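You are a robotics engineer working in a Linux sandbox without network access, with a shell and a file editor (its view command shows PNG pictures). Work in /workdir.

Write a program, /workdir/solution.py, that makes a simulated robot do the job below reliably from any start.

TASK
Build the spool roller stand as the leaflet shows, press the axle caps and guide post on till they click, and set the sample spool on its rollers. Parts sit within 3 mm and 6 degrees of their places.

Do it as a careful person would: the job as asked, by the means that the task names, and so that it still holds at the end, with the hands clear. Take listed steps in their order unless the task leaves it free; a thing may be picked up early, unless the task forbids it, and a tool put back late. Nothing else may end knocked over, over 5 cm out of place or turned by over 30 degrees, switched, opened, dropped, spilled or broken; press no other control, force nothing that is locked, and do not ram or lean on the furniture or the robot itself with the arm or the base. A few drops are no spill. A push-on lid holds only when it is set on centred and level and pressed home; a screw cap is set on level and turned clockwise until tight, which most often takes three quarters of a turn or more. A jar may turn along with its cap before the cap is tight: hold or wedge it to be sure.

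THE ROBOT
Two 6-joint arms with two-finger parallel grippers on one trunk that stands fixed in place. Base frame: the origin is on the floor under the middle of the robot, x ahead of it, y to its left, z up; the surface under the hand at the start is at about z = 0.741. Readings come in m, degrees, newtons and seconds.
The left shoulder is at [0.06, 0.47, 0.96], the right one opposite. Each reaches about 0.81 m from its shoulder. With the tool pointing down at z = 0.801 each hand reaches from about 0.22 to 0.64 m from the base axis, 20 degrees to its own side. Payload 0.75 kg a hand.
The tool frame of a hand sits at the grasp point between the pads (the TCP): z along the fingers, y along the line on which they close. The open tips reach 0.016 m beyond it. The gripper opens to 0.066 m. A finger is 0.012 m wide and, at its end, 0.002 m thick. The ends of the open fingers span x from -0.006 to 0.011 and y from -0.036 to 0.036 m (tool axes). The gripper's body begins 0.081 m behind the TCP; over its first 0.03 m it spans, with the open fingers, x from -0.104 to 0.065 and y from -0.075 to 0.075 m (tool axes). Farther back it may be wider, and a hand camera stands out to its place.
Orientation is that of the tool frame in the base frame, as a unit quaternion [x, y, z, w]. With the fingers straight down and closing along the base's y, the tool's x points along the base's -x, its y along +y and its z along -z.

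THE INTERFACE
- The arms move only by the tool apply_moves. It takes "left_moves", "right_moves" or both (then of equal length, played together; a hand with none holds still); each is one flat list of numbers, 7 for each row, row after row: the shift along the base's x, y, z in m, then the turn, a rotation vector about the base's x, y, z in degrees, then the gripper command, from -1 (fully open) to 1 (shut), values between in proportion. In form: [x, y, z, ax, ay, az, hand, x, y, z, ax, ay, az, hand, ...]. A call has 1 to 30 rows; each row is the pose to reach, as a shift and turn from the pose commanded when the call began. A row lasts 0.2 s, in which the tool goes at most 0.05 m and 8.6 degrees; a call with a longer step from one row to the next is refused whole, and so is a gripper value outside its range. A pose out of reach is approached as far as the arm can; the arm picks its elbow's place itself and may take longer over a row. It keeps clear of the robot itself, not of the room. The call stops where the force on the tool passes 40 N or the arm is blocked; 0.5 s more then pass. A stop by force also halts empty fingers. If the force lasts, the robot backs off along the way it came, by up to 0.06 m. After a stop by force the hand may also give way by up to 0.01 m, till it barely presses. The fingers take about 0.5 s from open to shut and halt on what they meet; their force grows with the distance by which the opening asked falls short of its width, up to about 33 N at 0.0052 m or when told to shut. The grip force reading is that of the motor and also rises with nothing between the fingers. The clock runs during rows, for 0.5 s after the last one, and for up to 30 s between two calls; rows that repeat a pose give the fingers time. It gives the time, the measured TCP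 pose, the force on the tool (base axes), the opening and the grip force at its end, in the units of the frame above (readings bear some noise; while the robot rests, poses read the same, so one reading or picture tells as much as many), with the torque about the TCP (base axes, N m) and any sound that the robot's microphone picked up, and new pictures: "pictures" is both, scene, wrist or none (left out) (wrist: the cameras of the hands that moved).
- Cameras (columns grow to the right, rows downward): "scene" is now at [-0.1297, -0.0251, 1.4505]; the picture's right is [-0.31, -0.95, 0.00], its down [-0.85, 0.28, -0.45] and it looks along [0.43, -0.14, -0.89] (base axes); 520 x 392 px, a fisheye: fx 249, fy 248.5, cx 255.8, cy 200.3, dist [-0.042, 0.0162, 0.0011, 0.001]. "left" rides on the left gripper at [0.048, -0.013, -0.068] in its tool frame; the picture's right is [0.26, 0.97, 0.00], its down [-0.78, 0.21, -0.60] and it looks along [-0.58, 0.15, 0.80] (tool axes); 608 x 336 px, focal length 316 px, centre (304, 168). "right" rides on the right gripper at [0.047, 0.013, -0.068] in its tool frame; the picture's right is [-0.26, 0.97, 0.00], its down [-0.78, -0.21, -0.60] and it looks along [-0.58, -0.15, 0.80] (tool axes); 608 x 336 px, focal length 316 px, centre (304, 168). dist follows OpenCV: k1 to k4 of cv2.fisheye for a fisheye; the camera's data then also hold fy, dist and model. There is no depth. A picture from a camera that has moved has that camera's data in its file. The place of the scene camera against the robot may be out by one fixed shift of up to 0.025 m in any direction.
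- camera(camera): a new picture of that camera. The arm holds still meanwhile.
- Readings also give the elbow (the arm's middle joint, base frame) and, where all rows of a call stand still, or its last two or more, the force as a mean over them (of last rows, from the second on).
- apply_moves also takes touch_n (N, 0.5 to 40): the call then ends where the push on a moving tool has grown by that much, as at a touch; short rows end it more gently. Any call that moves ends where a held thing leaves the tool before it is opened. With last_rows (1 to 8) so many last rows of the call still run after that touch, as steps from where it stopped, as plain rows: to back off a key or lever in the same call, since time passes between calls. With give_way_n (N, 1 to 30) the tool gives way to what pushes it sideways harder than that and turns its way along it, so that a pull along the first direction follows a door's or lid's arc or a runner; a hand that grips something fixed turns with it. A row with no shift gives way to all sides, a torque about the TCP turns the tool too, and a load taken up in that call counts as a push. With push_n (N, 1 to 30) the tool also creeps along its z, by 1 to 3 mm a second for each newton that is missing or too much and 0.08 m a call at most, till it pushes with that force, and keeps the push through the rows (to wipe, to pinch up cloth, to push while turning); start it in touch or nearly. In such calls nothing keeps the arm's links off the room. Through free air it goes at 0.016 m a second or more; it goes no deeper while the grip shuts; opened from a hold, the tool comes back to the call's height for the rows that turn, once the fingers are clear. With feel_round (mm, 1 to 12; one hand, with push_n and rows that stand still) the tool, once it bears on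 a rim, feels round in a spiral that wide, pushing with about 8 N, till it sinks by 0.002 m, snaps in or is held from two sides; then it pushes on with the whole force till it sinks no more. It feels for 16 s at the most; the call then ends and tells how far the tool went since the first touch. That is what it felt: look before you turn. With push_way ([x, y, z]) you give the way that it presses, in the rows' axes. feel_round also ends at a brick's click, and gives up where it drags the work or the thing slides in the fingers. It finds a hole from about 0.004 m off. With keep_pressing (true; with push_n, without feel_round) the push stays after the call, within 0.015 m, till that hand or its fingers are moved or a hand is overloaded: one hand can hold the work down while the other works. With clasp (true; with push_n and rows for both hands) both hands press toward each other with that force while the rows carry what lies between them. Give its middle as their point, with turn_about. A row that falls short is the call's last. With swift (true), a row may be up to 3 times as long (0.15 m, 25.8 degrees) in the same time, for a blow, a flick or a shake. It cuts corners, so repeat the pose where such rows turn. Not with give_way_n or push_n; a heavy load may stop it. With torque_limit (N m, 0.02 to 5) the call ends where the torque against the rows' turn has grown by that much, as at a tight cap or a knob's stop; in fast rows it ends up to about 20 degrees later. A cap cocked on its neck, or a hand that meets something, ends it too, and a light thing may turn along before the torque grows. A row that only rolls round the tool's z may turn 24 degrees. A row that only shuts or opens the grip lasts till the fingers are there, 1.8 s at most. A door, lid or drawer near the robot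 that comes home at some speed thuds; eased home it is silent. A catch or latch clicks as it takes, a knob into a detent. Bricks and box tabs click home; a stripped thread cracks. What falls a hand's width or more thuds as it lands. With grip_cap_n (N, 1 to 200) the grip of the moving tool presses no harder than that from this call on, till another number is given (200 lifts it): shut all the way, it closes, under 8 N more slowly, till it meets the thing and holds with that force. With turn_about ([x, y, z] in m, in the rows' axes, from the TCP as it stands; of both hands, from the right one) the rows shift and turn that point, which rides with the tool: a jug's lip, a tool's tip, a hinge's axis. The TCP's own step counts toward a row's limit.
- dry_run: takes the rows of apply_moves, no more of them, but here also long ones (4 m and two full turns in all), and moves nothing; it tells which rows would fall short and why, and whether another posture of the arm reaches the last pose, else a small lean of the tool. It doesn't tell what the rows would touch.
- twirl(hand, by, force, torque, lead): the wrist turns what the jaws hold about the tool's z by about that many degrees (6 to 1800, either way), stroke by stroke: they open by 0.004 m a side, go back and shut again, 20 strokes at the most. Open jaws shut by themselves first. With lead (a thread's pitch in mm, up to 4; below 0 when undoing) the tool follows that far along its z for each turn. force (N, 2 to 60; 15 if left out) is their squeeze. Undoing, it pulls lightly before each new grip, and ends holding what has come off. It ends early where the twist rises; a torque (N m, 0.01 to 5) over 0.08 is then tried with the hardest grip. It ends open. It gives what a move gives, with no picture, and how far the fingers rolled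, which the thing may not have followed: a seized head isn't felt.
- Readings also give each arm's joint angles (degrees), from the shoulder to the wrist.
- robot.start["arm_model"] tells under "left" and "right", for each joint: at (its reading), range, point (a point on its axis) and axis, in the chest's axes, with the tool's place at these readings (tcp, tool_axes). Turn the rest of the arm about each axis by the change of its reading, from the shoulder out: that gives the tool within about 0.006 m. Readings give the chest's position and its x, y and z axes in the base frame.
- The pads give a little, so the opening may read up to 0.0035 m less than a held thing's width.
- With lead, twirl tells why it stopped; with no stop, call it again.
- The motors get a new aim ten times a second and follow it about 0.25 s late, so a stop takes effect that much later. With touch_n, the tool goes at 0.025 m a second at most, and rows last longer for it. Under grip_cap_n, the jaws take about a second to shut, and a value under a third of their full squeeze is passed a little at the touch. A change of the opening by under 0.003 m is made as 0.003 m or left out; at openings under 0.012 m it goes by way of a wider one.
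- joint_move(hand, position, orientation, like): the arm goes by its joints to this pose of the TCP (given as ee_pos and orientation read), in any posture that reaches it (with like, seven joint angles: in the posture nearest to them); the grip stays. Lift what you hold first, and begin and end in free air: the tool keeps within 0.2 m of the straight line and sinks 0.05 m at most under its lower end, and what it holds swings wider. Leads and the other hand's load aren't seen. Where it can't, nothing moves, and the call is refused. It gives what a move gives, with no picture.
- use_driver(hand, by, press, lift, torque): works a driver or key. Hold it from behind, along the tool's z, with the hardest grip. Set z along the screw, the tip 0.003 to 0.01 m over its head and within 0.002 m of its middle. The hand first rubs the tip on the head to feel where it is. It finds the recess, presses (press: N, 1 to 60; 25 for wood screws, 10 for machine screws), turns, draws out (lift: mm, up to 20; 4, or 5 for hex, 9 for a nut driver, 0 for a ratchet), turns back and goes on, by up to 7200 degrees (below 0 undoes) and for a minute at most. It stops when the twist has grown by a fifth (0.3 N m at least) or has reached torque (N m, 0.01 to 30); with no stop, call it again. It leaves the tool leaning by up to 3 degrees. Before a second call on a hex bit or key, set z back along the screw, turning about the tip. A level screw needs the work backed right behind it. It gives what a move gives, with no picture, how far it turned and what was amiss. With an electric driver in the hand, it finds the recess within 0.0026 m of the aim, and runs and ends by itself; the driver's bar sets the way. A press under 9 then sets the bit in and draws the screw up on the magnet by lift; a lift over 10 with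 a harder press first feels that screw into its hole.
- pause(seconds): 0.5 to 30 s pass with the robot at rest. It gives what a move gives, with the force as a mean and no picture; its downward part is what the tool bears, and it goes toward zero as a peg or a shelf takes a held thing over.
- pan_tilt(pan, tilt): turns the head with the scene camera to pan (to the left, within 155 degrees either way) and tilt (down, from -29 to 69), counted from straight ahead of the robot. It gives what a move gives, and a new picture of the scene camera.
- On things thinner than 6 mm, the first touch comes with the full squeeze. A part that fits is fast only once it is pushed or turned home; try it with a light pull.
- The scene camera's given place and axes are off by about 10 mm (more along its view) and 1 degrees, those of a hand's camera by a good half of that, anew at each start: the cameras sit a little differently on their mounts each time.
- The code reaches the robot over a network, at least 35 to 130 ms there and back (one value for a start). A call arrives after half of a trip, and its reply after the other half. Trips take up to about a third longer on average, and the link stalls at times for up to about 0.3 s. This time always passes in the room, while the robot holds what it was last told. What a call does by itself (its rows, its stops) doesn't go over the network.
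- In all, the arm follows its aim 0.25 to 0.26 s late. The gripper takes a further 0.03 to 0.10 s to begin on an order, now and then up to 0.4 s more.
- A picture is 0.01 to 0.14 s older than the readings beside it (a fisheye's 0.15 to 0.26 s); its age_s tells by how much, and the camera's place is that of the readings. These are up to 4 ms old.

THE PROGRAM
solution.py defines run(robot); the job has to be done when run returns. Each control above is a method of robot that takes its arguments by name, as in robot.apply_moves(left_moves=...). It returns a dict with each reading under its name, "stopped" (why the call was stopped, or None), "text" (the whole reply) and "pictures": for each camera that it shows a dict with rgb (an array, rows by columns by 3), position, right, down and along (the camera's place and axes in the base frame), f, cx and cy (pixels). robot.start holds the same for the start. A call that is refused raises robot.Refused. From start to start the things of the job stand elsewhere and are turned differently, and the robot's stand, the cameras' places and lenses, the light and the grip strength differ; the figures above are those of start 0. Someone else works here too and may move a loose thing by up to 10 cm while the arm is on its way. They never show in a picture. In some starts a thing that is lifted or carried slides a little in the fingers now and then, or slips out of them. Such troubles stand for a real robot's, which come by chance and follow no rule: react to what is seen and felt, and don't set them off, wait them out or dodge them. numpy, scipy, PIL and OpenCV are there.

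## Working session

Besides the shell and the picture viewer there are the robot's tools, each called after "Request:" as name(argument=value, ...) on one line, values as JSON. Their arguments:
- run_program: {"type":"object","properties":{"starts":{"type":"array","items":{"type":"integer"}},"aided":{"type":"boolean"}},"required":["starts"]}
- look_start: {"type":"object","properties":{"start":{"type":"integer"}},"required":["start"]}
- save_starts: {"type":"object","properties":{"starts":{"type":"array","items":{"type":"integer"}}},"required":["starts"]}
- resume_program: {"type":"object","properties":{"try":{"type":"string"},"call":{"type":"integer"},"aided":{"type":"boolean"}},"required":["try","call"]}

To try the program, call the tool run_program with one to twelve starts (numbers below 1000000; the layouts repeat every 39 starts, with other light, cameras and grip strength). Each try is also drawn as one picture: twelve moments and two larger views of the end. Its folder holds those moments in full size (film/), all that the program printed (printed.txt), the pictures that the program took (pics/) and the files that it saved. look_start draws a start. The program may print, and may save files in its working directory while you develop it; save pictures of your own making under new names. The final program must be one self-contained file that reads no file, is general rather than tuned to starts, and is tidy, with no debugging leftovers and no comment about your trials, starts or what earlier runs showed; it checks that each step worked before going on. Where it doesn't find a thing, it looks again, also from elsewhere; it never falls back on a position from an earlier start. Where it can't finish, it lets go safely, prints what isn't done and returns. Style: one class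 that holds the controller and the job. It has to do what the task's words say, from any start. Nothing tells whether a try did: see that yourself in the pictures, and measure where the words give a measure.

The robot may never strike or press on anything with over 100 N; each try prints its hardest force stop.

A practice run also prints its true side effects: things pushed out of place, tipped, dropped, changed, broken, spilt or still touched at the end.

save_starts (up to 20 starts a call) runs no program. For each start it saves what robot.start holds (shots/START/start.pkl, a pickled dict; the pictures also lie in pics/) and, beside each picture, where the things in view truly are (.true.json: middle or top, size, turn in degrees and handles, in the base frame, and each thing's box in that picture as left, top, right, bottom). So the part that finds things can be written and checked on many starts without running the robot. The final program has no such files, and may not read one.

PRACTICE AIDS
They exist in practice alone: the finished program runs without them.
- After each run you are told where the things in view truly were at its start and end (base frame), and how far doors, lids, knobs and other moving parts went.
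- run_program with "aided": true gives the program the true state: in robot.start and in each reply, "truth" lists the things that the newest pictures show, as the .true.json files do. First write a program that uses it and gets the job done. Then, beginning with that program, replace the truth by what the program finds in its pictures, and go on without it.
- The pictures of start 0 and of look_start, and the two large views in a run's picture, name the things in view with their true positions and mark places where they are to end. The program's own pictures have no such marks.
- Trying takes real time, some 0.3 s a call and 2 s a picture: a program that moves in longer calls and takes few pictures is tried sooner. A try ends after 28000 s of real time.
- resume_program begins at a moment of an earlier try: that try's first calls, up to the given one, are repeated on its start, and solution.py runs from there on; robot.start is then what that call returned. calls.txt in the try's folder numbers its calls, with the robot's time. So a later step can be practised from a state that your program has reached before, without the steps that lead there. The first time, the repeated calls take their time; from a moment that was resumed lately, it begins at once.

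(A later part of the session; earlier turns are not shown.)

```bash
cd /workdir && cat > /tmp/t.py <<'E'
import sys; sys.argv=sys.argv[:1]; exec(open('/workdir/tools/an4.py').read())
np.set_printoptions(formatter={'float':lambda x:'%5.2f'%x})
for f,tg,n in (('012_start7','hold',8),('013_start7','fine',26)):
  L=pickle.load(open(f'runs/{f}/log.pkl','rb')); prev=None
  for tag,h,qc,r in [l for l in L if l[0]==tg][:n]:
    q=read_joints(h,r); qc=qc*DEG
    if prev: print((qc-prev[0])[:3]/DEG,(q-prev[1])/DEG,gap(forward(h,prev[0]),forward(h,qc))[:3]/MM,gap(forward(h,prev[1]),forward(h,q))[:3]/MM)
    prev=qc,q
for f in ('016_start2','016_start4'):
  best=[]
  L=[l for l in pickle.load(open(f'runs/{f}/log.pkl','rb')) if l[0] and l[0][0]!='a']
  D={h:(np.array([(read_joints(h,r)-c[h])[4]/DEG for t,c,r in L]),np.array([forward(h,c[h])[:3,3] for t,c,r in L])) for h in HANDS}
  for per in (1,2):
    for th in np.arange(0,180,.2)*DEG:
      pw=0
      for d,P in D.values(): d=d-d.mean(); pw+=abs((d*np.exp(2j*np.pi*(P[:,0]*np.cos(th)+P[:,1]*np.sin(th))/MM/per)).sum())**2/(d@d)/len(d)
      best.append((round(pw,2),per,round(th/DEG,1)))
  print(sorted(best)[-1:],np.median([b[0] for b in best]))
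E
python /tmp/t.py
```

```text
[ 0.00  0.00  0.00] [ 0.00  0.00  0.00  0.00  0.00  0.00] [ 0.00  0.00  0.00] [ 0.00  0.00  0.00]
[-4.00 -4.00  4.00] [-3.95 -2.48  2.88 -3.45 -3.81 -3.74] [37.53 -25.70 22.18] [36.85 -22.71 12.81]
[ 0.00  0.00  0.00] [ 0.01 -0.00  0.00 -0.02 -0.00 -0.03] [ 0.00  0.00  0.00] [-0.01  0.01 -0.00]
[ 4.00  4.00 -4.00] [ 4.04  2.32 -2.95  3.53  4.01  3.42] [-37.53 25.70 -22.18] [-37.56 23.42 -11.09]
[ 0.00  0.00  0.00] [ 0.00  0.00  0.00  0.00  0.00  0.00] [ 0.00  0.00  0.00] [ 0.00  0.00  0.00]
[-4.00 -4.00  4.00] [-3.80 -2.46  3.16 -4.00 -3.92 -2.87] [37.53 -25.70 22.18] [36.31 -23.40 11.69]
[ 0.00  0.00  0.00] [ 0.00  0.00  0.00  0.00  0.00  0.00] [ 0.00  0.00  0.00] [ 0.00  0.00  0.00]
[ 0.04  0.04 -0.04] [ 0.00  0.07 -0.42  0.42  0.32  0.04] [-0.37  0.26 -0.22] [-0.19  1.28  0.99]
[ 0.04  0.04 -0.04] [-0.00  0.08 -0.11  0.00  0.05 -0.00] [-0.37  0.26 -0.22] [ 0.17  0.17 -0.25]
[ 0.04  0.04 -0.04] [ 0.00  0.00  0.00  0.00  0.00  0.00] [-0.37  0.26 -0.22] [ 0.00  0.00  0.00]
[ 0.04  0.04 -0.04] [ 0.00 -0.01  0.00 -0.00  0.01 -0.00] [-0.37  0.26 -0.22] [ 0.00  0.00  0.09]
[ 0.04  0.04 -0.04] [ 0.03  0.04 -0.01  0.01  0.01  0.01] [-0.37  0.26 -0.22] [-0.27  0.12 -0.33]
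[ 0.04  0.04 -0.04] [ 0.00  0.00  0.00  0.00  0.00  0.00] [-0.37  0.26 -0.22] [ 0.00  0.00  0.00]
[ 0.04  0.04 -0.04] [ 0.03  0.05 -0.08  0.19  0.13 -0.00] [-0.37  0.26 -0.22] [-0.64  0.19 -0.29]
[ 0.04  0.04 -0.04] [ 0.01 -0.00  0.01  0.00  0.00  0.00] [-0.37  0.26 -0.22] [-0.09  0.01 -0.00]
[ 0.04  0.04 -0.04] [ 0.02  0.07 -0.01 -0.01 -0.01  0.19] [-0.37  0.26 -0.22] [-0.19  0.01 -0.61]
[ 0.04  0.04 -0.04] [ 0.09  0.23 -0.14 -0.01 -0.05  0.00] [-0.37  0.26 -0.22] [-0.43  0.87 -1.37]
[ 0.04  0.04 -0.04] [ 0.00  0.00  0.00  0.00  0.00  0.00] [-0.37  0.26 -0.22] [ 0.00  0.00  0.00]
[ 0.04  0.04 -0.04] [ 0.05  0.07 -0.33  0.14  0.34 -0.00] [-0.38  0.26 -0.22] [-0.14  0.75  0.77]
[ 0.04  0.04 -0.04] [ 0.06  0.12 -0.03 -0.02 -0.01  0.02] [-0.38  0.26 -0.22] [-0.43  0.27 -0.89]
[ 0.04  0.04 -0.04] [ 0.04  0.00 -0.01 -0.01 -0.00  0.08] [-0.38  0.26 -0.22] [-0.30  0.28 -0.00]
[ 0.04  0.04 -0.04] [ 0.16  0.01 -0.00  0.01 -0.02  0.12] [-0.38  0.26 -0.22] [-1.21  1.01 -0.09]
[ 0.04  0.04 -0.04] [ 0.06  0.01  0.00 -0.02  0.00  0.09] [-0.38  0.26 -0.22] [-0.42  0.30 -0.10]
[ 0.04  0.04 -0.04] [-0.02  0.03 -0.08  0.16  0.13 -0.04] [-0.38  0.26 -0.22] [-0.19 -0.04 -0.04]
[ 0.04  0.04 -0.04] [ 0.00  0.00  0.00  0.00  0.00  0.00] [-0.38  0.26 -0.22] [ 0.00  0.00  0.00]
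[ 0.04  0.04 -0.04] [ 0.06  0.19 -0.29  0.02  0.08  0.01] [-0.38  0.26 -0.22] [ 0.00  1.15 -0.36]
[ 0.04  0.04 -0.04] [ 0.11  0.05  0.03  0.01  0.03  0.21] [-0.38  0.25 -0.22] [-1.05  0.34 -0.63]
[ 0.04  0.04 -0.04] [ 0.03  0.02 -0.04  0.09  0.09 -0.02] [-0.38  0.25 -0.22] [-0.43  0.14 -0.09]
[ 0.04  0.04 -0.04] [ 0.03 -0.00  0.02  0.01 -0.01  0.02] [-0.38  0.25 -0.22] [-0.30  0.15 -0.09]
[ 0.04  0.04 -0.04] [ 0.03  0.01  0.01 -0.01 -0.00  0.08] [-0.38  0.25 -0.22] [-0.20  0.10 -0.10]
[ 0.04  0.04 -0.04] [ 0.06  0.01 -0.01  0.00  0.03  0.02] [-0.38  0.25 -0.22] [-0.48  0.33 -0.04]
[ 0.04  0.04 -0.04] [ 0.04  0.24 -0.35  0.11  0.18  0.01] [-0.38  0.25 -0.22] [-0.03  0.92 -0.67]
[(np.float64(0.17), 1, np.float64(75.6))] 0.03
[(np.float64(0.14), 1, np.float64(88.8))] 0.04
```

```bash
cd /workdir && cat > tools/e3.py <<'E'
def run(robot):
    m=Mini(robot); rng=np.random.default_rng(1)
    T={h:pose(SHOULDER[h]+[.6,-.2*np.sign(SHOULDER[h][1]),0.0],-Y*.4)@DOWN for h in HANDS}
    m.go(**T)
    def at(h,d=(0,0,0),r=0): return inverse(h,pose(np.array(d)*MM)@T[h]@pose(turn=Z*r*DEG))
    for var in 'ABCDEFGHIJ':
        for i in range(12):
            s=(-1)**i; d=np.array([0,0,2*s-4.])+rng.uniform(-1,1,3); kw={}
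            rows={'A':[((0,0,.02*s),0)],'B':[((0,0,0),.5*s)],'D':[(d,0)]*4,'E':[(d+[0,0,.02*k],0) for k in range(6)],'I':[(d,r) for r in (0,3,-3,3,-3,0)],'J':[((0,0,2*s-4.),0)]}.get(var,[(d,0)])
            if var=='G': kw=dict(touch_n=40)
            if var=='H': kw=dict(swift=True)
            if var=='F':
                for h in HANDS: m.sync(h,forward(h,at(h,d)))
                m.log.append((var,dict(m.cmd),m.last))
            else: m.send({h:[at(h,*r) for r in rows] for h in HANDS},var,**kw)
    m.save()
E
cat src/10_head.py src/20_arm.py tools/mini.py tools/e3.py > solution.py; python tools/mock.py
```

```text
mock ok
```

Request:
run_program(starts=[2])

```text
start 2: the program ran to its end; ended at 142 s after 135 calls; force stops 0; side effects: none; picture: runs/017_start2/film.png
truly, at the start (base frame, m): roller stand base middle [0.331, -0.004, 0.761], turned -2.0 degrees; blue bearing middle [0.404, 0.276, 0.769], turned 158.0 degrees; blue bearing middle [0.377, 0.209, 0.769], turned 158.0 degrees; blue bearing middle [0.465, 0.252, 0.769], turned 158.0 degrees; blue bearing middle [0.438, 0.185, 0.769], turned 158.0 degrees; flanged roller middle [0.516, 0.192, 0.771], turned 158.0 degrees; flanged roller middle [0.581, 0.166, 0.771], turned 158.0 degrees; steel axle middle [0.394, -0.247, 0.767], turned 9.0 degrees; steel axle middle [0.446, -0.237, 0.767], turned 9.0 degrees; small sample spool middle [0.552, -0.214, 0.823], turned 11.0 degrees; filament guide post middle [0.311, -0.147, 0.782], turned -55.0 degrees; bearing rack middle [0.488, 0.203, 0.759], turned -112.0 degrees; axle rack middle [0.5, -0.224, 0.758], turned -79.0 degrees
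truly, at the end (base frame, m): roller stand base middle [0.331, -0.004, 0.761], turned -2.0 degrees; blue bearing middle [0.404, 0.276, 0.769], turned 158.0 degrees; blue bearing middle [0.377, 0.209, 0.769], turned 158.0 degrees; blue bearing middle [0.465, 0.252, 0.769], turned 158.0 degrees; blue bearing middle [0.438, 0.185, 0.769], turned 158.0 degrees; flanged roller middle [0.516, 0.192, 0.771], turned 158.0 degrees; flanged roller middle [0.581, 0.166, 0.771], turned 158.0 degrees; steel axle middle [0.394, -0.247, 0.767], turned 9.0 degrees; steel axle middle [0.446, -0.237, 0.767], turned 9.0 degrees; small sample spool middle [0.552, -0.214, 0.823], turned 11.0 degrees; filament guide post middle [0.311, -0.147, 0.782], turned -55.0 degrees; axle rack middle [0.5, -0.224, 0.758], turned -79.0 degrees; planet gear middle [0.565, -0.417, 0.761], turned -79.0 degrees; bearing rack middle [0.488, 0.203, 0.759], turned -112.0 degrees; roller stand leaflet middle [0.796, -0.061, 0.882], turned -97.0 degrees; planet gear middle [0.486, -0.399, 0.761], turned -86.0 degrees
```

```bash
cd /workdir && cat > /tmp/t.py <<'E'
import sys; sys.argv=sys.argv[:1]; exec(open('/workdir/tools/an4.py').read())
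np.set_printoptions(formatter={'float':lambda x:'%5.2f'%x})
L=pickle.load(open('runs/017_start2/log.pkl','rb'))
for v in 'ABCDEFGHIJ':
  for h in HANDS:
    D=np.array([(read_joints(h,r)-c[h])/DEG for t,c,r in L if t==v]); print(v,D[:,4],D.std(0)[3:5])
E
python /tmp/t.py
```

```text
A [ 0.73  0.74  0.73  0.74  0.73  0.74  0.73  0.74  0.73  0.74  0.73  0.74] [ 0.00  0.00]
A [ 0.43  0.40  0.39  0.40  0.39  0.40  0.39  0.40  0.39  0.40  0.39  0.40] [ 0.00  0.01]
B [ 0.63  0.72  0.66  0.64  0.59  0.19  0.19  0.34  0.07 -0.40  0.28  0.75] [ 0.12  0.33]
B [-0.11  0.46  0.27  0.26  0.23  0.21  0.31  0.32  0.03  0.23  0.05  0.64] [ 0.08  0.19]
C [ 0.28  0.10  0.08  0.46  0.02  0.41  0.24  0.38  0.20  0.46 -0.05  0.35] [ 0.06  0.17]
C [-0.29 -0.05 -0.25  0.29  0.12  0.31 -0.11  0.33  0.18  0.38  0.10  0.32] [ 0.10  0.22]
D [ 0.20  0.11 -0.02  0.28  0.27  0.54  0.26  0.56  0.12  0.42  0.33  0.43] [ 0.04  0.17]
D [ 0.16  0.39 -0.02  0.27  0.14  0.37  0.21  0.27 -0.04  0.28  0.17  0.27] [ 0.04  0.13]
E [ 0.22  0.32  0.01  0.69  0.44  0.35  0.23  0.37 -0.05  0.37  0.03  0.41] [ 0.02  0.20]
E [-0.06  0.13 -0.12  0.09 -0.08  0.05 -0.08  0.13  0.11  0.28 -0.07  0.34] [ 0.03  0.14]
F [ 0.11  0.23  0.23  0.47  0.36  0.24  0.24  0.25  0.17  0.53  0.35  0.31] [ 0.03  0.11]
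F [-0.16  0.38  0.17  0.18 -0.07  0.39  0.05  0.13  0.03  0.35  0.00  0.32] [ 0.04  0.18]
G [ 0.32  0.51  0.30  0.38  0.21  0.42  0.20  0.45  0.26  0.48  0.10  0.44] [ 0.03  0.12]
G [ 0.00  0.30 -0.10  0.22  0.01  0.18  0.21  0.67  0.33  0.49  0.21  0.21] [ 0.03  0.20]
H [ 0.20  0.45  0.27  0.62  0.19  0.46  0.20  0.33  0.12  0.35  0.14  0.23] [ 0.03  0.15]
H [-0.09  0.38  0.02  0.28  0.00  0.31  0.07  0.41 -0.18  0.41 -0.05  0.43] [ 0.03  0.21]
I [ 0.10 -0.19  0.27  0.56  0.09 -0.17  0.46 -0.23 -0.13  0.27  0.49  0.18] [ 0.08  0.27]
I [ 0.48  0.24  0.53  0.24  0.16  0.13  0.23  0.15 -0.03  0.57 -0.20 -0.00] [ 0.04  0.22]
J [-0.63 -0.08 -0.37 -0.09 -0.63 -0.07 -0.44 -0.21 -0.45 -0.18 -0.43 -0.07] [ 0.03  0.20]
J [-0.44 -0.05 -0.27 -0.03 -0.31  0.04 -0.61 -0.09 -0.25 -0.00 -0.53 -0.19] [ 0.02  0.21]
```

```bash
cd /workdir && cat > /tmp/t.py <<'E'
import sys; sys.argv=sys.argv[:1]; exec(open('/workdir/tools/an4.py').read())
np.set_printoptions(formatter={'float':lambda x:'%5.2f'%x})
L=pickle.load(open('runs/017_start2/log.pkl','rb')); h='left'; T0=forward(h,L[0][1][h])
for v,n in (('A',1),('B',12),('H',6),('I',6),('J',6)):
    for t,c,r in [l for l in L if l[0]==v][-n:]: print(v,(read_joints(h,r)-c[h])/DEG,(read_joints(h,r)-L[0][1][h])/DEG,gap(T0,forward(h,c[h]))[:3]/MM,r['time'])
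E
python /tmp/t.py
```

```text
A [ 0.18  0.91  0.42 -0.08  0.74  0.07] [ 0.18  0.91  0.42 -0.08  0.73  0.07] [ 0.00  0.00 -0.02] 14.5
B [ 0.17  0.91  0.43 -0.06  0.63 -0.40] [ 0.17  0.91  0.43 -0.06  0.63  0.10] [ 0.00  0.00  0.00] 15.3
B [ 0.17  1.04  0.18 -0.20  0.72  0.57] [ 0.17  1.04  0.18 -0.20  0.72  0.07] [ 0.00  0.00  0.00] 16.2
B [ 0.16  1.03  0.21  0.02  0.66 -0.41] [ 0.16  1.03  0.21  0.02  0.66  0.09] [ 0.00  0.00  0.00] 17.0
B [ 0.15  1.03  0.20 -0.05  0.64  0.60] [ 0.15  1.03  0.20 -0.05  0.64  0.10] [ 0.00  0.00  0.00] 17.8
B [ 0.15  1.02  0.23  0.22  0.59 -0.45] [ 0.15  1.02  0.23  0.22  0.59  0.05] [ 0.00  0.00  0.00] 18.6
B [ 0.17  1.01  0.22  0.14  0.19  0.59] [ 0.17  1.01  0.22  0.14  0.19  0.09] [ 0.00  0.00  0.00] 19.4
B [ 0.17  1.01  0.22  0.14  0.19 -0.41] [ 0.17  1.01  0.22  0.14  0.19  0.09] [ 0.00  0.00  0.00] 20.1
B [ 0.18  1.04  0.20 -0.15  0.34  0.39] [ 0.18  1.04  0.20 -0.15  0.34 -0.11] [ 0.00  0.00  0.00] 20.9
B [ 0.19  1.09  0.23 -0.05  0.07 -0.19] [ 0.19  1.09  0.23 -0.05  0.07  0.31] [ 0.00  0.00  0.00] 21.7
B [ 0.18  1.11  0.80 -0.00 -0.40  0.35] [ 0.18  1.11  0.80 -0.00 -0.40 -0.15] [ 0.00  0.00  0.00] 22.5
B [ 0.15  1.09  0.65  0.04  0.28 -0.53] [ 0.15  1.09  0.65  0.04  0.28 -0.03] [ 0.00  0.00  0.00] 23.3
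B [ 0.16  1.10  0.23 -0.08  0.75  0.46] [ 0.16  1.10  0.23 -0.08  0.75 -0.04] [ 0.00  0.00  0.00] 24.1
H [ 0.22  1.51  0.08 -0.00  0.20  0.18] [ 0.17  1.20  1.10  0.05 -0.50  0.02] [-0.74 -0.23 -2.32] 106.5
H [ 0.15  1.07  0.03 -0.01  0.33  0.18] [ 0.16  1.20  1.11  0.04 -0.86  0.01] [ 0.75 -0.16 -6.84] 107.3
H [ 0.10  0.99  0.99  0.04  0.12 -0.02] [ 0.16  1.19  1.13  0.03 -0.24 -0.02] [ 0.85  0.24 -2.77] 108.1
H [ 0.21  1.65  0.04 -0.09  0.35  0.27] [ 0.17  1.21  2.17  0.00 -1.31 -0.03] [-0.77 -0.07 -6.82] 109.2
H [ 0.13  1.18  1.14  0.02  0.14  0.02] [ 0.16  1.17  1.74  0.04 -0.43 -0.03] [ 0.26  0.23 -2.94] 110.0
H [ 0.09  1.17  0.74  0.02  0.23  0.03] [ 0.17  1.18  1.72  0.03 -0.75 -0.04] [ 0.61  0.57 -5.17] 110.8
I [ 0.11  0.84  0.62  0.02  0.46 -0.65] [ 0.13  1.17  0.26  0.01  0.49 -0.62] [ 0.93 -0.08 -1.33] 123.3
I [ 0.22  1.66  0.61 -0.04 -0.23 -0.42] [ 0.17  1.21  2.56  0.05 -1.71 -0.71] [-0.89 -0.23 -5.88] 125.1
I [ 0.19  1.10  0.87 -0.21 -0.13 -0.34] [ 0.15  1.20  1.11 -0.18 -0.46 -0.44] [ 0.24 -0.50 -2.20] 126.9
I [ 0.09  1.05  0.37 -0.09  0.27 -0.43] [ 0.15  1.18  1.24 -0.07 -0.73 -0.52] [ 0.89  0.30 -5.83] 128.7
I [ 0.25  1.48  0.47 -0.14  0.49 -0.32] [ 0.13  1.21  1.47 -0.07 -0.21 -0.55] [-0.87 -0.90 -2.58] 130.5
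I [ 0.07  1.76  0.55 -0.10  0.18 -0.29] [ 0.13  1.19  2.94 -0.04 -1.63 -0.51] [-0.72  0.97 -6.99] 132.4
J [ 0.15  1.25  1.51 -0.08 -0.44 -0.05] [ 0.15  1.19  2.00 -0.06 -0.87 -0.12] [-0.00  0.00 -2.00] 138.1
J [ 0.16  1.35  0.65 -0.13 -0.21  0.07] [ 0.16  1.19  2.09 -0.07 -1.48 -0.13] [-0.00  0.00 -6.00] 138.9
J [ 0.15  1.29  1.63 -0.09 -0.45 -0.06] [ 0.15  1.23  2.12 -0.07 -0.88 -0.12] [-0.00  0.00 -2.00] 139.7
J [ 0.15  1.38  0.70 -0.14 -0.18  0.06] [ 0.15  1.23  2.14 -0.08 -1.45 -0.13] [-0.00  0.00 -6.00] 140.4
J [ 0.15  1.26  1.52 -0.08 -0.43 -0.09] [ 0.15  1.20  2.02 -0.07 -0.86 -0.15] [-0.00  0.00 -2.00] 141.2
J [ 0.15  1.35  0.58 -0.14 -0.07  0.07] [ 0.15  1.19  2.03 -0.08 -1.34 -0.13] [-0.00  0.00 -6.00] 142.2
```

```bash
cd /workdir && cat > /tmp/t.py <<'E'
import sys; sys.argv=sys.argv[:1]; exec(open('/workdir/tools/an4.py').read())
np.set_printoptions(formatter={'float':lambda x:'%5.2f'%x})
L=pickle.load(open('runs/013_start7/log.pkl','rb'))
for tag,h,qc,r in L[-22:]:
    q=read_joints(h,r); F=np.r_[r.get(h+'_mean force',r[h+'_contact_force']),r[h+'_wrist_torque']]
    print(tag,q/DEG-qc,jacobian(h,q).T@F,F,r[h+'_ee_pos'][2])
E
python /tmp/t.py | tail -14
```

```text
press [ 0.14 -1.09 -0.00  0.13  1.67 -0.57] [ 0.32 -8.93 -1.26 -0.34  2.18 -0.19] [-8.16 -9.70 21.71 -0.23  0.32  0.11] 0.761
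press [ 0.17 -1.41  0.01  0.17  1.96 -0.65] [-0.04 -9.86  0.26 -0.26  3.54 -0.20] [-12.53 -16.39 26.24 -0.15  0.33  0.15] 0.7609
press [ 0.19 -1.78  0.10  0.19  2.17 -0.72] [ 0.52 -11.22 -0.54 -0.22  3.45 -0.16] [-13.15 -15.31 28.74 -0.26  0.38  0.07] 0.7609
press [-0.02  0.09 -0.14  0.11  0.05 -0.11] [ 0.22 -12.80 -0.66 -0.32  3.76  0.03] [-15.02 -18.26 32.19  0.06  0.05 -0.01] 0.7608
sync [ 0.34  1.54 -0.12 -0.14  0.00  0.23] [-0.20 -0.30 -1.80  0.19 -1.13 -0.00] [ 4.00  4.60 -1.30  0.05 -0.05 -0.02] 0.8061
press [ 0.34  0.43  0.23 -0.41  0.09  0.75] [ 0.01 -1.08 -0.49  0.04  0.02  0.00] [-0.10 -0.13  2.22 -0.11  0.02  0.01] 0.7666
press [ 0.33  0.33  0.30 -0.44  0.06  0.74] [ 0.18 -1.62 -0.90  0.16 -0.04  0.01] [-0.05  0.44  3.07 -0.09  0.05  0.01] 0.7642
press [ 0.29 -0.00  0.32 -0.43  0.37  0.78] [ 0.05 -3.14 -0.46  0.15  0.66  0.06] [-2.70 -3.29  7.70 -0.15  0.13  0.00] 0.7641
press [ 0.25 -0.35  0.35 -0.45  0.65  0.87] [ 0.04 -5.08 -0.60  0.18  1.12  0.05] [-4.70 -5.94 12.60 -0.21  0.16  0.02] 0.7641
press [ 0.19 -0.68  0.37 -0.45  0.96  0.88] [ 0.01 -6.88 -0.38  0.17  1.80  0.03] [-7.26 -9.48 17.63 -0.24  0.24  0.08] 0.764
press [ 0.09 -1.03  0.41 -0.21  1.32  0.75] [-0.18 -8.89 -0.10  0.21  2.45  0.12] [-10.33 -13.65 23.22 -0.27  0.22 -0.03] 0.764
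press [ 0.03 -1.38  0.46 -0.18  1.62  0.69] [ 0.27 -9.66  0.83  0.20  3.31  0.15] [-14.01 -16.96 26.53 -0.33  0.25 -0.04] 0.764
press [ 0.02 -1.76  0.51 -0.35  1.91  0.85] [-0.01 -10.47  0.79  0.19  3.60  0.15] [-14.25 -18.36 28.79 -0.40  0.43  0.04] 0.764
press [-0.03  0.11 -0.14  0.07  0.09 -0.09] [-0.11 -12.37  0.16  0.23  3.45  0.02] [-15.62 -20.30 32.21 -0.04  0.06  0.01] 0.7641
```

```bash
cd /workdir && cat >> tools/mini.py <<'E'
def campose(p):
    T=np.eye(4); T[:3,:3]=Rotation.from_matrix(np.array([p['right'],p['down'],p['along']]).T).as_matrix(); T[:3,3]=p['position']; return T
def lookat(c,target,roll):
    z=unit(np.array(target)-c); x=unit(np.cross([np.cos(roll),np.sin(roll),0],z)); T=np.eye(4); T[:3]=np.c_[x,np.cross(z,x),z,c]; return T
E
cat > tools/e4.py <<'E'
def run(robot):
    m=Mini(robot); rng=np.random.default_rng(1)
    M={h:inv(forward(h,read_joints(h,robot.start)))@campose(robot.start['pictures'][h]) for h in HANDS}
    park={h:pose([.33,.42*np.sign(SHOULDER[h][1]),1.0])@DOWN for h in HANDS}
    m.go(**park); r=robot.pan_tilt(pan=0,tilt=50); m.log.append(('scene','scene',r))
    tr=r['truth']; tr=tr['things'] if isinstance(tr,dict) else tr
    b=[t for t in tr if t['name']=='roller stand base'][0]; c=np.array(b['centre']); m.log.append(('truth',None,tr)); z0=b['foot_top_z'][0]
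    for h in HANDS:
        V=[]
        for k in range(4000):
            d=unit(np.r_[rng.uniform(-.8,.8,2),1]); T=lookat(c+d*rng.uniform(.2,.32),c+[*rng.uniform(-.02,.02,2),0],rng.uniform(-2,2))@inv(M[h]); q=inverse(h,T)
            if leeway(q)>2*DEG and T[2,3]>z0+(.17 if h=='right' else .11) and T[2,2]<-.6 and abs(q[3])<1.2: V.append(q)
            if len(V)==16: break
        for q in sorted(V,key=lambda q:q[5]):
            m.send({h:m.line(h,q)+[q,q]}); m.snap(h,'cal')
        m.go(**{h:park[h]})
    m.go(left=pose([.5,.42,z0+.06])@pose(turn=Y*.5)@DOWN)
    for g in (-1,-.4,.2,.5,.78,1):
        m.g['left']=g; m.send({'left':[m.cmd['left']]*4}); m.snap('left','open')
    h='left'; T=pose([.42,.42,z0+.04])@DOWN; m.go(left=T); m.go(left=pose(-Z*.02)@T); q=read_joints(h,m.last)
    K=np.array([.75,4.5,4,1.4,1.85,.18])/DEG; q0=q+jacobian(h,q).T@[0,0,-22,0,0,0]/K-np.array([0,.6,.4,0,0,0])*DEG
    m.send({h:[q0]*4},'press')
    for a in (1,2,3,4,2,0,-2,-4,0): m.send({h:[q0+np.eye(6)[0]*a*DEG]*5},'press')
    for F in (4,8,0,-4,-8,0): m.send({h:[q0+jacobian(h,q).T@[F,0,0,0,0,0]/K]*5},'press')
    m.go(left=pose(Z*.02)@T); m.g[h]=-1; m.go(left=park[h]); m.sync(h,park[h])
    for roll in (0,50,90):
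        T=pose([.42,.10,.97])@pose(turn=X*70*DEG)@DOWN@pose(turn=Z*roll*DEG); m.go(right=T)
        c=apply(T,[0,0,-.03]); m.go(left=lookat(c+[0,.05,.17],c,0)@inv(M[h])); m.snap(h,'other')
    m.save()
E
cat src/10_head.py src/20_arm.py tools/mini.py tools/e4.py > solution.py; sed -i 's/m.send({h:\[q0\]\*4}/m.send({h:m.line(h,q0)+[q0]*4}/' solution.py; python tools/mock.py
```

```text
mock ok
```

Request:
run_program(starts=[3,4,12,24], aided=true)

```text
start 3: the program ran to its end; ended at 147 s after 113 calls; force stops 0; side effects: none; picture: runs/018_start3/film.png
truly, at the start (base frame, m): roller stand base middle [0.458, -0.034, 0.758], turned 111.0 degrees; blue bearing middle [0.41, 0.224, 0.766], turned -174.0 degrees; blue bearing middle [0.418, 0.153, 0.766], turned -174.0 degrees; blue bearing middle [0.475, 0.232, 0.766], turned -174.0 degrees; blue bearing middle [0.483, 0.16, 0.766], turned -174.0 degrees; flanged roller middle [0.548, 0.204, 0.768], turned -174.0 degrees; flanged roller middle [0.618, 0.211, 0.768], turned -174.0 degrees; steel axle middle [0.423, -0.235, 0.764], turned -14.0 degrees; steel axle middle [0.474, -0.246, 0.764], turned -14.0 degrees; small sample spool middle [0.581, -0.266, 0.82], turned -12.0 degrees; black axle cap middle [0.393, 0.078, 0.754], turned 119.0 degrees; filament guide post middle [0.309, -0.135, 0.779], turned -121.0 degrees; bearing rack middle [0.518, 0.2, 0.756], turned -84.0 degrees; axle rack middle [0.529, -0.254, 0.755], turned -102.0 degrees
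truly, at the end (base frame, m): roller stand base middle [0.458, -0.034, 0.758], turned 111.0 degrees; blue bearing middle [0.41, 0.224, 0.766], turned -174.0 degrees; blue bearing middle [0.418, 0.153, 0.766], turned -174.0 degrees; blue bearing middle [0.475, 0.232, 0.766], turned -174.0 degrees; blue bearing middle [0.483, 0.16, 0.766], turned -174.0 degrees; flanged roller middle [0.548, 0.204, 0.768], turned -174.0 degrees; flanged roller middle [0.618, 0.211, 0.768], turned -174.0 degrees; steel axle middle [0.423, -0.235, 0.764], turned -14.0 degrees; steel axle middle [0.474, -0.246, 0.764], turned -14.0 degrees; small sample spool middle [0.581, -0.266, 0.82], turned -12.0 degrees; black axle cap middle [0.393, 0.078, 0.754], turned 119.0 degrees; filament guide post middle [0.309, -0.135, 0.779], turned -121.0 degrees; bearing rack middle [0.518, 0.2, 0.756], turned -84.0 degrees; axle rack middle [0.529, -0.254, 0.755], turned -102.0 degrees; roller stand leaflet middle [0.831, -0.018, 0.878], turned -93.0 degrees
STOP None None ['left hand out of reach, approached as far as the arm can: row 13 (row 13: joint 5 at its end (1 is at the shoulder); short by 0.009 m and 2.0 degrees)'] {'left': array([-34.35,  54.35,  11.23, -43.55, 130.61, -38.44])}

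start 4: the program ran to its end; ended at 151 s after 114 calls; force stops 0; side effects: none; picture: runs/018_start4/film.png
truly, at the start (base frame, m): roller stand base middle [0.408, 0.015, 0.75], turned 90.0 degrees; blue bearing middle [0.335, 0.212, 0.758], turned 179.0 degrees; blue bearing middle [0.333, 0.14, 0.758], turned 179.0 degrees; blue bearing middle [0.4, 0.21, 0.758], turned 179.0 degrees; blue bearing middle [0.398, 0.138, 0.758], turned 179.0 degrees; flanged roller middle [0.469, 0.173, 0.76], turned 179.0 degrees; flanged roller middle [0.539, 0.172, 0.76], turned 179.0 degrees; steel axle middle [0.391, -0.167, 0.756], turned -15.0 degrees; steel axle middle [0.443, -0.18, 0.756], turned -15.0 degrees; small sample spool middle [0.548, -0.202, 0.812], turned -13.0 degrees; filament guide post middle [0.301, -0.159, 0.771], turned -100.0 degrees; bearing rack middle [0.439, 0.174, 0.748], turned -91.0 degrees; axle rack middle [0.497, -0.19, 0.747], turned -103.0 degrees
truly, at the end (base frame, m): roller stand base middle [0.408, 0.015, 0.75], turned 90.0 degrees; blue bearing middle [0.335, 0.212, 0.758], turned 179.0 degrees; blue bearing middle [0.333, 0.14, 0.758], turned 179.0 degrees; blue bearing middle [0.4, 0.21, 0.758], turned 179.0 degrees; blue bearing middle [0.398, 0.138, 0.758], turned 179.0 degrees; flanged roller middle [0.469, 0.173, 0.76], turned 179.0 degrees; flanged roller middle [0.539, 0.172, 0.76], turned 179.0 degrees; steel axle middle [0.391, -0.167, 0.756], turned -15.0 degrees; steel axle middle [0.443, -0.18, 0.756], turned -15.0 degrees; small sample spool middle [0.548, -0.202, 0.812], turned -13.0 degrees; black axle cap middle [0.253, 0.172, 0.746], turned 103.0 degrees; black axle cap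 middle [0.249, 0.116, 0.746], turned 78.0 degrees; filament guide post middle [0.301, -0.159, 0.771], turned -100.0 degrees; bearing rack middle [0.439, 0.174, 0.748], turned -91.0 degrees; axle rack middle [0.497, -0.19, 0.747], turned -103.0 degrees; roller stand leaflet middle [0.765, -0.048, 0.87], turned -88.0 degrees
STOP None None ['left hand out of reach, approached as far as the arm can: row 13 (row 13: joint 5 at its end (1 is at the shoulder); short by 0.016 m and 4.0 degrees)'] {'left': array([-34.4 ,  54.34,  11.23, -43.47, 130.63, -38.41])}
STOP None None ['left hand out of reach, approached as far as the arm can: row 1 (row 1: joint 5 at its end (1 is at the shoulder); short by 0.007 m and 2.0 degrees)'] {'left': array([-34.4 ,  54.34,  11.23, -43.47, 130.63, -38.41])}
STOP None None ['left hand out of reach, approached as far as the arm can: row 1 (row 1: joint 5 at its end (1 is at the shoulder); short by 0.005 m and 1.0 degrees)'] {'left': array([-34.4 ,  54.34,  11.23, -43.47, 130.63, -38.41])}

start 12: the program ran to its end; ended at 150 s after 114 calls; force stops 0; side effects: none; picture: runs/018_start12/film.png
truly, at the start (base frame, m): roller stand base middle [0.444, -0.046, 0.757], turned -107.0 degrees; blue bearing middle [0.413, 0.212, 0.764], turned -160.0 degrees; blue bearing middle [0.438, 0.145, 0.764], turned -160.0 degrees; blue bearing middle [0.474, 0.235, 0.764], turned -160.0 degrees; blue bearing middle [0.499, 0.167, 0.764], turned -160.0 degrees; flanged roller middle [0.552, 0.225, 0.766], turned -160.0 degrees; flanged roller middle [0.618, 0.249, 0.766], turned -160.0 degrees; steel axle middle [0.392, -0.245, 0.762], turned -6.0 degrees; steel axle middle [0.445, -0.249, 0.762], turned -6.0 degrees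; small sample spool middle [0.553, -0.254, 0.818], turned -4.0 degrees; filament guide post middle [0.284, -0.068, 0.778], turned -107.0 degrees; bearing rack middle [0.524, 0.215, 0.755], turned -70.0 degrees; axle rack middle [0.5, -0.25, 0.754], turned -94.0 degrees; planet gear middle [0.507, -0.426, 0.757], turned -86.0 degrees
truly, at the end (base frame, m): roller stand base middle [0.444, -0.046, 0.757], turned -107.0 degrees; blue bearing middle [0.413, 0.212, 0.764], turned -160.0 degrees; blue bearing middle [0.438, 0.145, 0.764], turned -160.0 degrees; blue bearing middle [0.474, 0.235, 0.764], turned -160.0 degrees; blue bearing middle [0.499, 0.167, 0.764], turned -160.0 degrees; flanged roller middle [0.552, 0.225, 0.766], turned -160.0 degrees; flanged roller middle [0.618, 0.249, 0.766], turned -160.0 degrees; steel axle middle [0.392, -0.245, 0.762], turned -6.0 degrees; steel axle middle [0.445, -0.249, 0.762], turned -6.0 degrees; small sample spool middle [0.553, -0.254, 0.818], turned -4.0 degrees; black axle cap middle [0.339, 0.188, 0.753], turned 78.0 degrees; black axle cap middle [0.333, 0.035, 0.753], turned 94.0 degrees; filament guide post middle [0.284, -0.068, 0.778], turned -107.0 degrees; bearing rack middle [0.524, 0.215, 0.755], turned -70.0 degrees; roller stand leaflet middle [0.786, -0.037, 0.877], turned -97.0 degrees; axle rack middle [0.5, -0.25, 0.754], turned -94.0 degrees

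start 24: the program ran to its end; ended at 140 s after 113 calls; force stops 0; side effects: none; picture: runs/018_start24/film.png
truly, at the start (base frame, m): roller stand base middle [0.442, -0.023, 0.756], turned 77.0 degrees; blue bearing middle [0.401, 0.22, 0.764], turned 171.0 degrees; blue bearing middle [0.391, 0.149, 0.764], turned 171.0 degrees; blue bearing middle [0.466, 0.211, 0.764], turned 171.0 degrees; blue bearing middle [0.455, 0.139, 0.764], turned 171.0 degrees; flanged roller middle [0.53, 0.164, 0.766], turned 171.0 degrees; flanged roller middle [0.599, 0.154, 0.766], turned 171.0 degrees; steel axle middle [0.365, -0.255, 0.762], turned -6.0 degrees; steel axle middle [0.418, -0.259, 0.762], turned -6.0 degrees; small sample spool middle [0.526, -0.263, 0.818], turned -4.0 degrees; black axle cap middle [0.352, 0.294, 0.752], turned 88.0 degrees; filament guide post middle [0.394, -0.113, 0.777], turned -63.0 degrees; bearing rack middle [0.5, 0.169, 0.754], turned -99.0 degrees; axle rack middle [0.473, -0.259, 0.753], turned -94.0 degrees; planet gear middle [0.455, -0.421, 0.756], turned -88.0 degrees
truly, at the end (base frame, m): roller stand base middle [0.442, -0.023, 0.756], turned 77.0 degrees; blue bearing middle [0.401, 0.22, 0.764], turned 171.0 degrees; blue bearing middle [0.391, 0.149, 0.764], turned 171.0 degrees; blue bearing middle [0.466, 0.211, 0.764], turned 171.0 degrees; blue bearing middle [0.455, 0.139, 0.764], turned 171.0 degrees; flanged roller middle [0.53, 0.164, 0.766], turned 171.0 degrees; flanged roller middle [0.599, 0.154, 0.766], turned 171.0 degrees; steel axle middle [0.365, -0.255, 0.762], turned -6.0 degrees; steel axle middle [0.418, -0.259, 0.762], turned -6.0 degrees; small sample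 spool middle [0.526, -0.263, 0.818], turned -4.0 degrees; black axle cap middle [0.352, 0.294, 0.752], turned 88.0 degrees; black axle cap middle [0.31, 0.151, 0.752], turned 67.0 degrees; filament guide post middle [0.394, -0.113, 0.777], turned -63.0 degrees; bearing rack middle [0.5, 0.169, 0.754], turned -99.0 degrees; axle rack middle [0.473, -0.259, 0.753], turned -94.0 degrees; roller stand leaflet middle [0.79, -0.093, 0.876], turned -95.0 degrees
STOP None None ['left hand out of reach, approached as far as the arm can: row 13 (row 13: joint 5 at its end (1 is at the shoulder); short by 0.008 m and 2.0 degrees)'] {'left': array([-34.35,  54.35,  11.23, -43.54, 130.6 , -38.52])}
```

```bash
cd /workdir; cat > /tmp/t.py <<'E'
import sys; sys.argv=sys.argv[:1]; exec(open('/workdir/tools/an4.py').read())
np.set_printoptions(formatter={'float':lambda x:'%5.2f'%x})
L=pickle.load(open('runs/018_start4/log.pkl','rb')); h='left'
for tag,c,r in L:
  if tag=='press':
    q=read_joints(h,r); F=np.r_[r.get(h+'_mean force',r[h+'_contact_force']),r[h+'_wrist_torque']]
    print((q-c[h])/DEG,jacobian(h,q).T@F,F[:3],r[h+'_ee_pos'])
print([r['left_grip_width'] for t,c,r in L if t=='open'])
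ims=[r['pictures']['left']['rgb'][::-1,::-1,::-1] for t,c,r in L if t in('open','other')]
cv2.imwrite('v/a.png',np.vstack([np.hstack(ims[i:i+3]) for i in (0,3,6)]))
E
python /tmp/t.py
```

```text
[ 0.08 -0.87 -0.27 -0.13 -0.38  0.20] [-0.09 -6.48 -3.09 -0.07  0.06 -0.05] [ 0.12 -0.42 17.99] [0.4173, 0.4217, 0.754]
[-0.93 -0.85 -0.27 -0.09 -0.38  0.18] [-1.53 -6.40 -2.43 -0.38  0.28  0.13] [-2.42 -3.58 18.42] [0.4173, 0.4217, 0.7539]
[-1.69 -0.85 -0.28 -0.80 -0.37  0.50] [-2.17 -6.23 -3.06 -0.60 -0.10  0.12] [-0.56 -5.65 16.82] [0.4173, 0.4218, 0.7539]
[-2.61 -0.76 -0.46 -1.01 -0.09  0.51] [-3.11 -5.99 -2.31 -0.86  0.28  0.21] [-2.67 -7.74 17.16] [0.4174, 0.4218, 0.7539]
[-3.46 -0.75 -0.46 -1.42 -0.07  0.48] [-4.16 -5.51 -2.97 -1.36 -0.16  0.07] [-0.45 -11.39 14.52] [0.4174, 0.4219, 0.7539]
[-1.65 -0.75 -0.47 -0.91 -0.06 -0.19] [-2.36 -5.82 -3.09 -0.86 -0.20  0.00] [ 0.02 -6.61 15.34] [0.4174, 0.4218, 0.7539]
[ 0.08 -0.76 -0.48 -0.11 -0.04 -0.23] [ 0.08 -6.17 -3.65 -0.10 -0.37 -0.09] [ 2.13 -0.32 15.87] [0.4174, 0.4217, 0.754]
[ 1.99 -0.70 -0.64  0.10  0.24  0.11] [ 2.41 -5.96 -2.29  0.64  0.24 -0.16] [-0.86  6.41 17.02] [0.4174, 0.4216, 0.7541]
[ 3.66 -0.69 -0.65  0.99  0.25  0.07] [ 4.61 -6.66 -3.64  1.52 -0.12 -0.09] [ 3.36 12.20 17.80] [0.4174, 0.4214, 0.7541]
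[-0.08 -0.80 -0.40  0.31 -0.18  0.00] [ 0.51 -6.75 -4.15  0.24 -0.46  0.02] [ 3.07  1.08 17.22] [0.4174, 0.4216, 0.754]
[-0.32 -0.60  0.03  0.21  0.24  0.03] [-0.04 -5.64 -1.50  0.10  0.65  0.07] [-3.43  0.56 17.34] [0.4174, 0.4216, 0.7539]
[-0.58 -0.41  0.45  0.16  0.70  0.03] [-0.43 -4.60  0.28 -0.07  1.47  0.06] [-7.07 -0.07 16.79] [0.4174, 0.4216, 0.7539]
[-0.03 -0.78 -0.44  0.19 -0.12  0.01] [ 0.05 -6.47 -2.81  0.12  0.09  0.07] [-0.83  0.46 18.04] [0.4174, 0.4216, 0.754]
[ 0.29 -0.96 -0.86  0.06 -0.55  0.22] [ 0.43 -7.34 -5.19  0.20 -1.08  0.01] [ 4.81  0.57 17.11] [0.4173, 0.4217, 0.754]
[ 0.55 -1.14 -1.30  0.12 -0.98  0.11] [ 0.59 -8.14 -6.44  0.12 -1.63 -0.05] [ 7.21  0.54 17.73] [0.4173, 0.4217, 0.754]
[ 0.05 -0.78 -0.43 -0.10 -0.12  0.28] [ 0.17 -6.02 -3.69  0.05 -0.49 -0.02] [ 2.40  0.10 15.14] [0.4173, 0.4216, 0.754]
[0.066, 0.0459, 0.0258, 0.017, 0.0082, 0.0]
```

View /workdir/v/a.png

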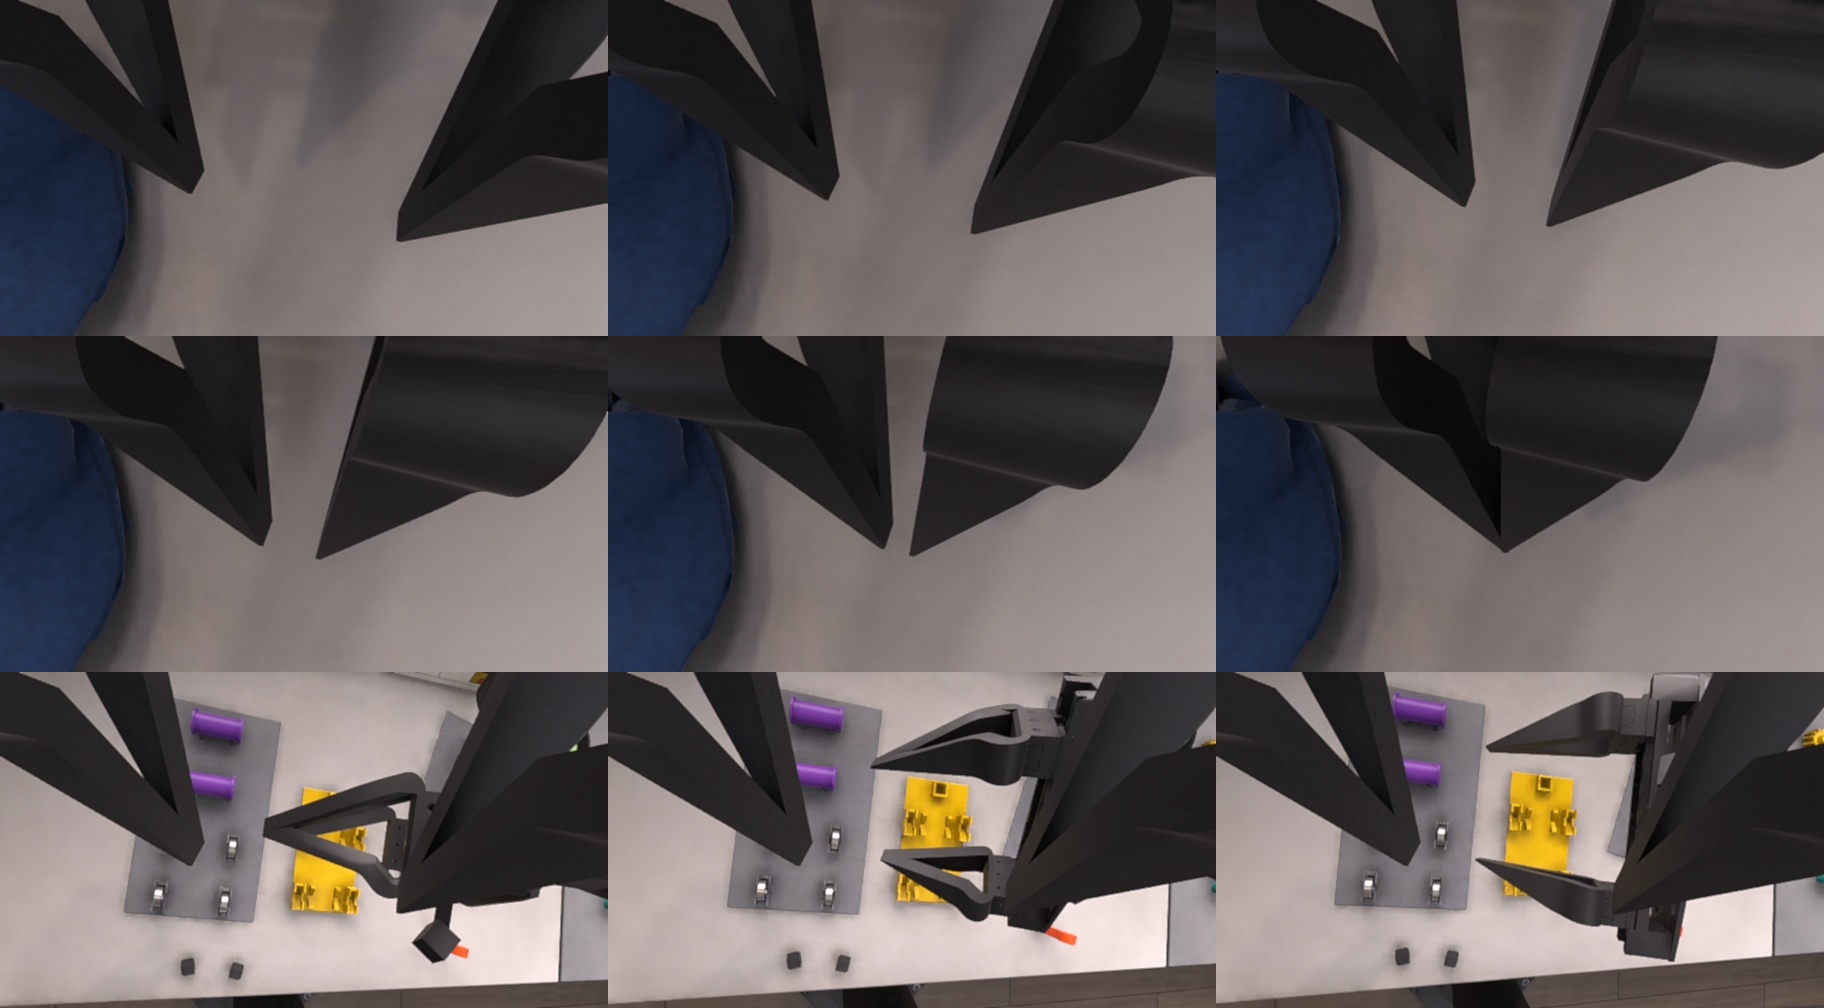

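```bash
cd /workdir && cat > src/30_solids.py <<'E'
# ---------------------------------------------------------------- solid models

def prism(axis, low, high, outline, far_outline=None):
    """A convex solid between two outlines across an axis, as its two rings of corners."""
    rings = (low, outline), (high, outline if far_outline is None else far_outline)
    return np.vstack([np.insert(np.array(ring, float), axis, at, axis=1) for at, ring in rings])


def rectangle(a0, a1, b0, b1):
    return [(a0, b0), (a1, b0), (a1, b1), (a0, b1)]


def box(x0, x1, y0, y1, z0, z1):
    return prism(2, z0, z1, rectangle(x0, x1, y0, y1))


def polygon(radius, corners=24):
    angles = np.arange(corners) * 2 * np.pi / corners
    return radius * np.c_[np.cos(angles), np.sin(angles)]


def make_shape(spacing, **solids_by_colour):
    """The union of convex solids: their bounding planes, and points along the edges that lie bare."""
    solids, colours, planes, edges = [], [], [], []
    for colour, group in solids_by_colour.items():
        for corners in group:
            corners, n = corners * MM, len(corners) // 2
            ring = np.arange(n)
            after = (ring + 1) % n
            a, b, c = corners[np.vstack([np.c_[ring, after, after + n], ring[:3] * n // 3, ring[:3] * n // 3 + n]).T]
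            normals = unit(np.cross(unit(b - a), unit(c - a)))
            normals *= np.sign(((a - corners.mean(0)) * normals).sum(1))[:, None]
            for i, j in zip(ring, after):
                for start, end, face in (i, i + n, ring[i - 1]), (i, j, n), (i + n, j + n, n + 1):
                    run = corners[end] - corners[start]
                    count = max(1, int(norm(run) / (spacing * MM)))
                    edges += [np.r_[corners[start] + run * (k + 0.5) / count, unit(run), normals[i], normals[face],
                                    len(solids)] for k in range(count)]
            planes.append(np.c_[normals, -(normals * a).sum(1)])
            solids.append(corners)
            colours.append(colour)
    shape = Record(solids=solids, colours=np.array(colours), planes=np.vstack(planes).astype(np.float32),
                   starts=np.cumsum([0] + [len(p) for p in planes[:-1]]), corners=np.vstack(solids))
    shape.radius = norm(shape.corners, axis=1).max()
    points, runs, one, other, solid = np.split(np.array(edges), [3, 6, 9, 12], axis=1)
    bare = np.ones(len(points), bool)
    for face, beyond in (one, other), (other, one):
        outward = unit(beyond - face * (face * beyond).sum(1, keepdims=True))
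        bare &= distance(shape, points + 0.1 * MM * outward - 0.002 * MM * face) > 0
    shape.points, shape.runs, shape.faces = points[bare], runs[bare], np.array([one[bare], other[bare]])
    shape.paint = shape.colours[solid[bare, 0].astype(int)]
    return shape


def distance(shape, points):
    """About how far points lie outside a shape; negative inside."""
    heights = points.astype(np.float32) @ shape.planes[:, :3].T + shape.planes[:, 3]
    return np.maximum.reduceat(heights, shape.starts, axis=-1).min(-1)


def cast(shape, eye, points):
    """The share of the way from the eye to each point at which the ray enters the shape, or infinity."""
    slopes = (points - eye).astype(np.float32) @ shape.planes[:, :3].T
    slopes[slopes == 0] = 1e-12
    shares = -(shape.planes[:, :3] @ eye + shape.planes[:, 3] + 0.02 * MM).astype(np.float32) / slopes
    enter = np.maximum.reduceat(np.where(slopes < 0, shares, 0), shape.starts, axis=1)
    leave = np.minimum.reduceat(np.where(slopes > 0, shares, np.inf), shape.starts, axis=1)
    return np.where(enter < leave, enter, np.inf).min(1)


E
cat > /tmp/t.py <<'E'
import pickle,cv2,numpy as np
L=pickle.load(open('runs/018_start4/log.pkl','rb'))
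ims=[r['pictures']['left']['rgb'][::-1,::-1,::-1] for t,c,r in L if t in('open','other')]
def z(im,x,y,w,h,s): return cv2.resize((255*(im[y:y+h,x:x+w]/255)**.6).astype(np.uint8),None,fx=s,fy=s,interpolation=cv2.INTER_CUBIC)
top=np.hstack([z(ims[0],160,135,75,75,6),z(ims[0],375,180,75,75,6),z(ims[4],250,160,75,75,6),z(ims[5],250,160,75,75,6)])
bot=np.hstack([z(ims[6],250,60,200,200,3),z(ims[7],250,30,200,200,3),z(ims[8],260,30,200,200,3)])
cv2.imwrite('v/a.png',np.vstack([top,bot]))
E
python /tmp/t.py
```

```text
(no output)
```

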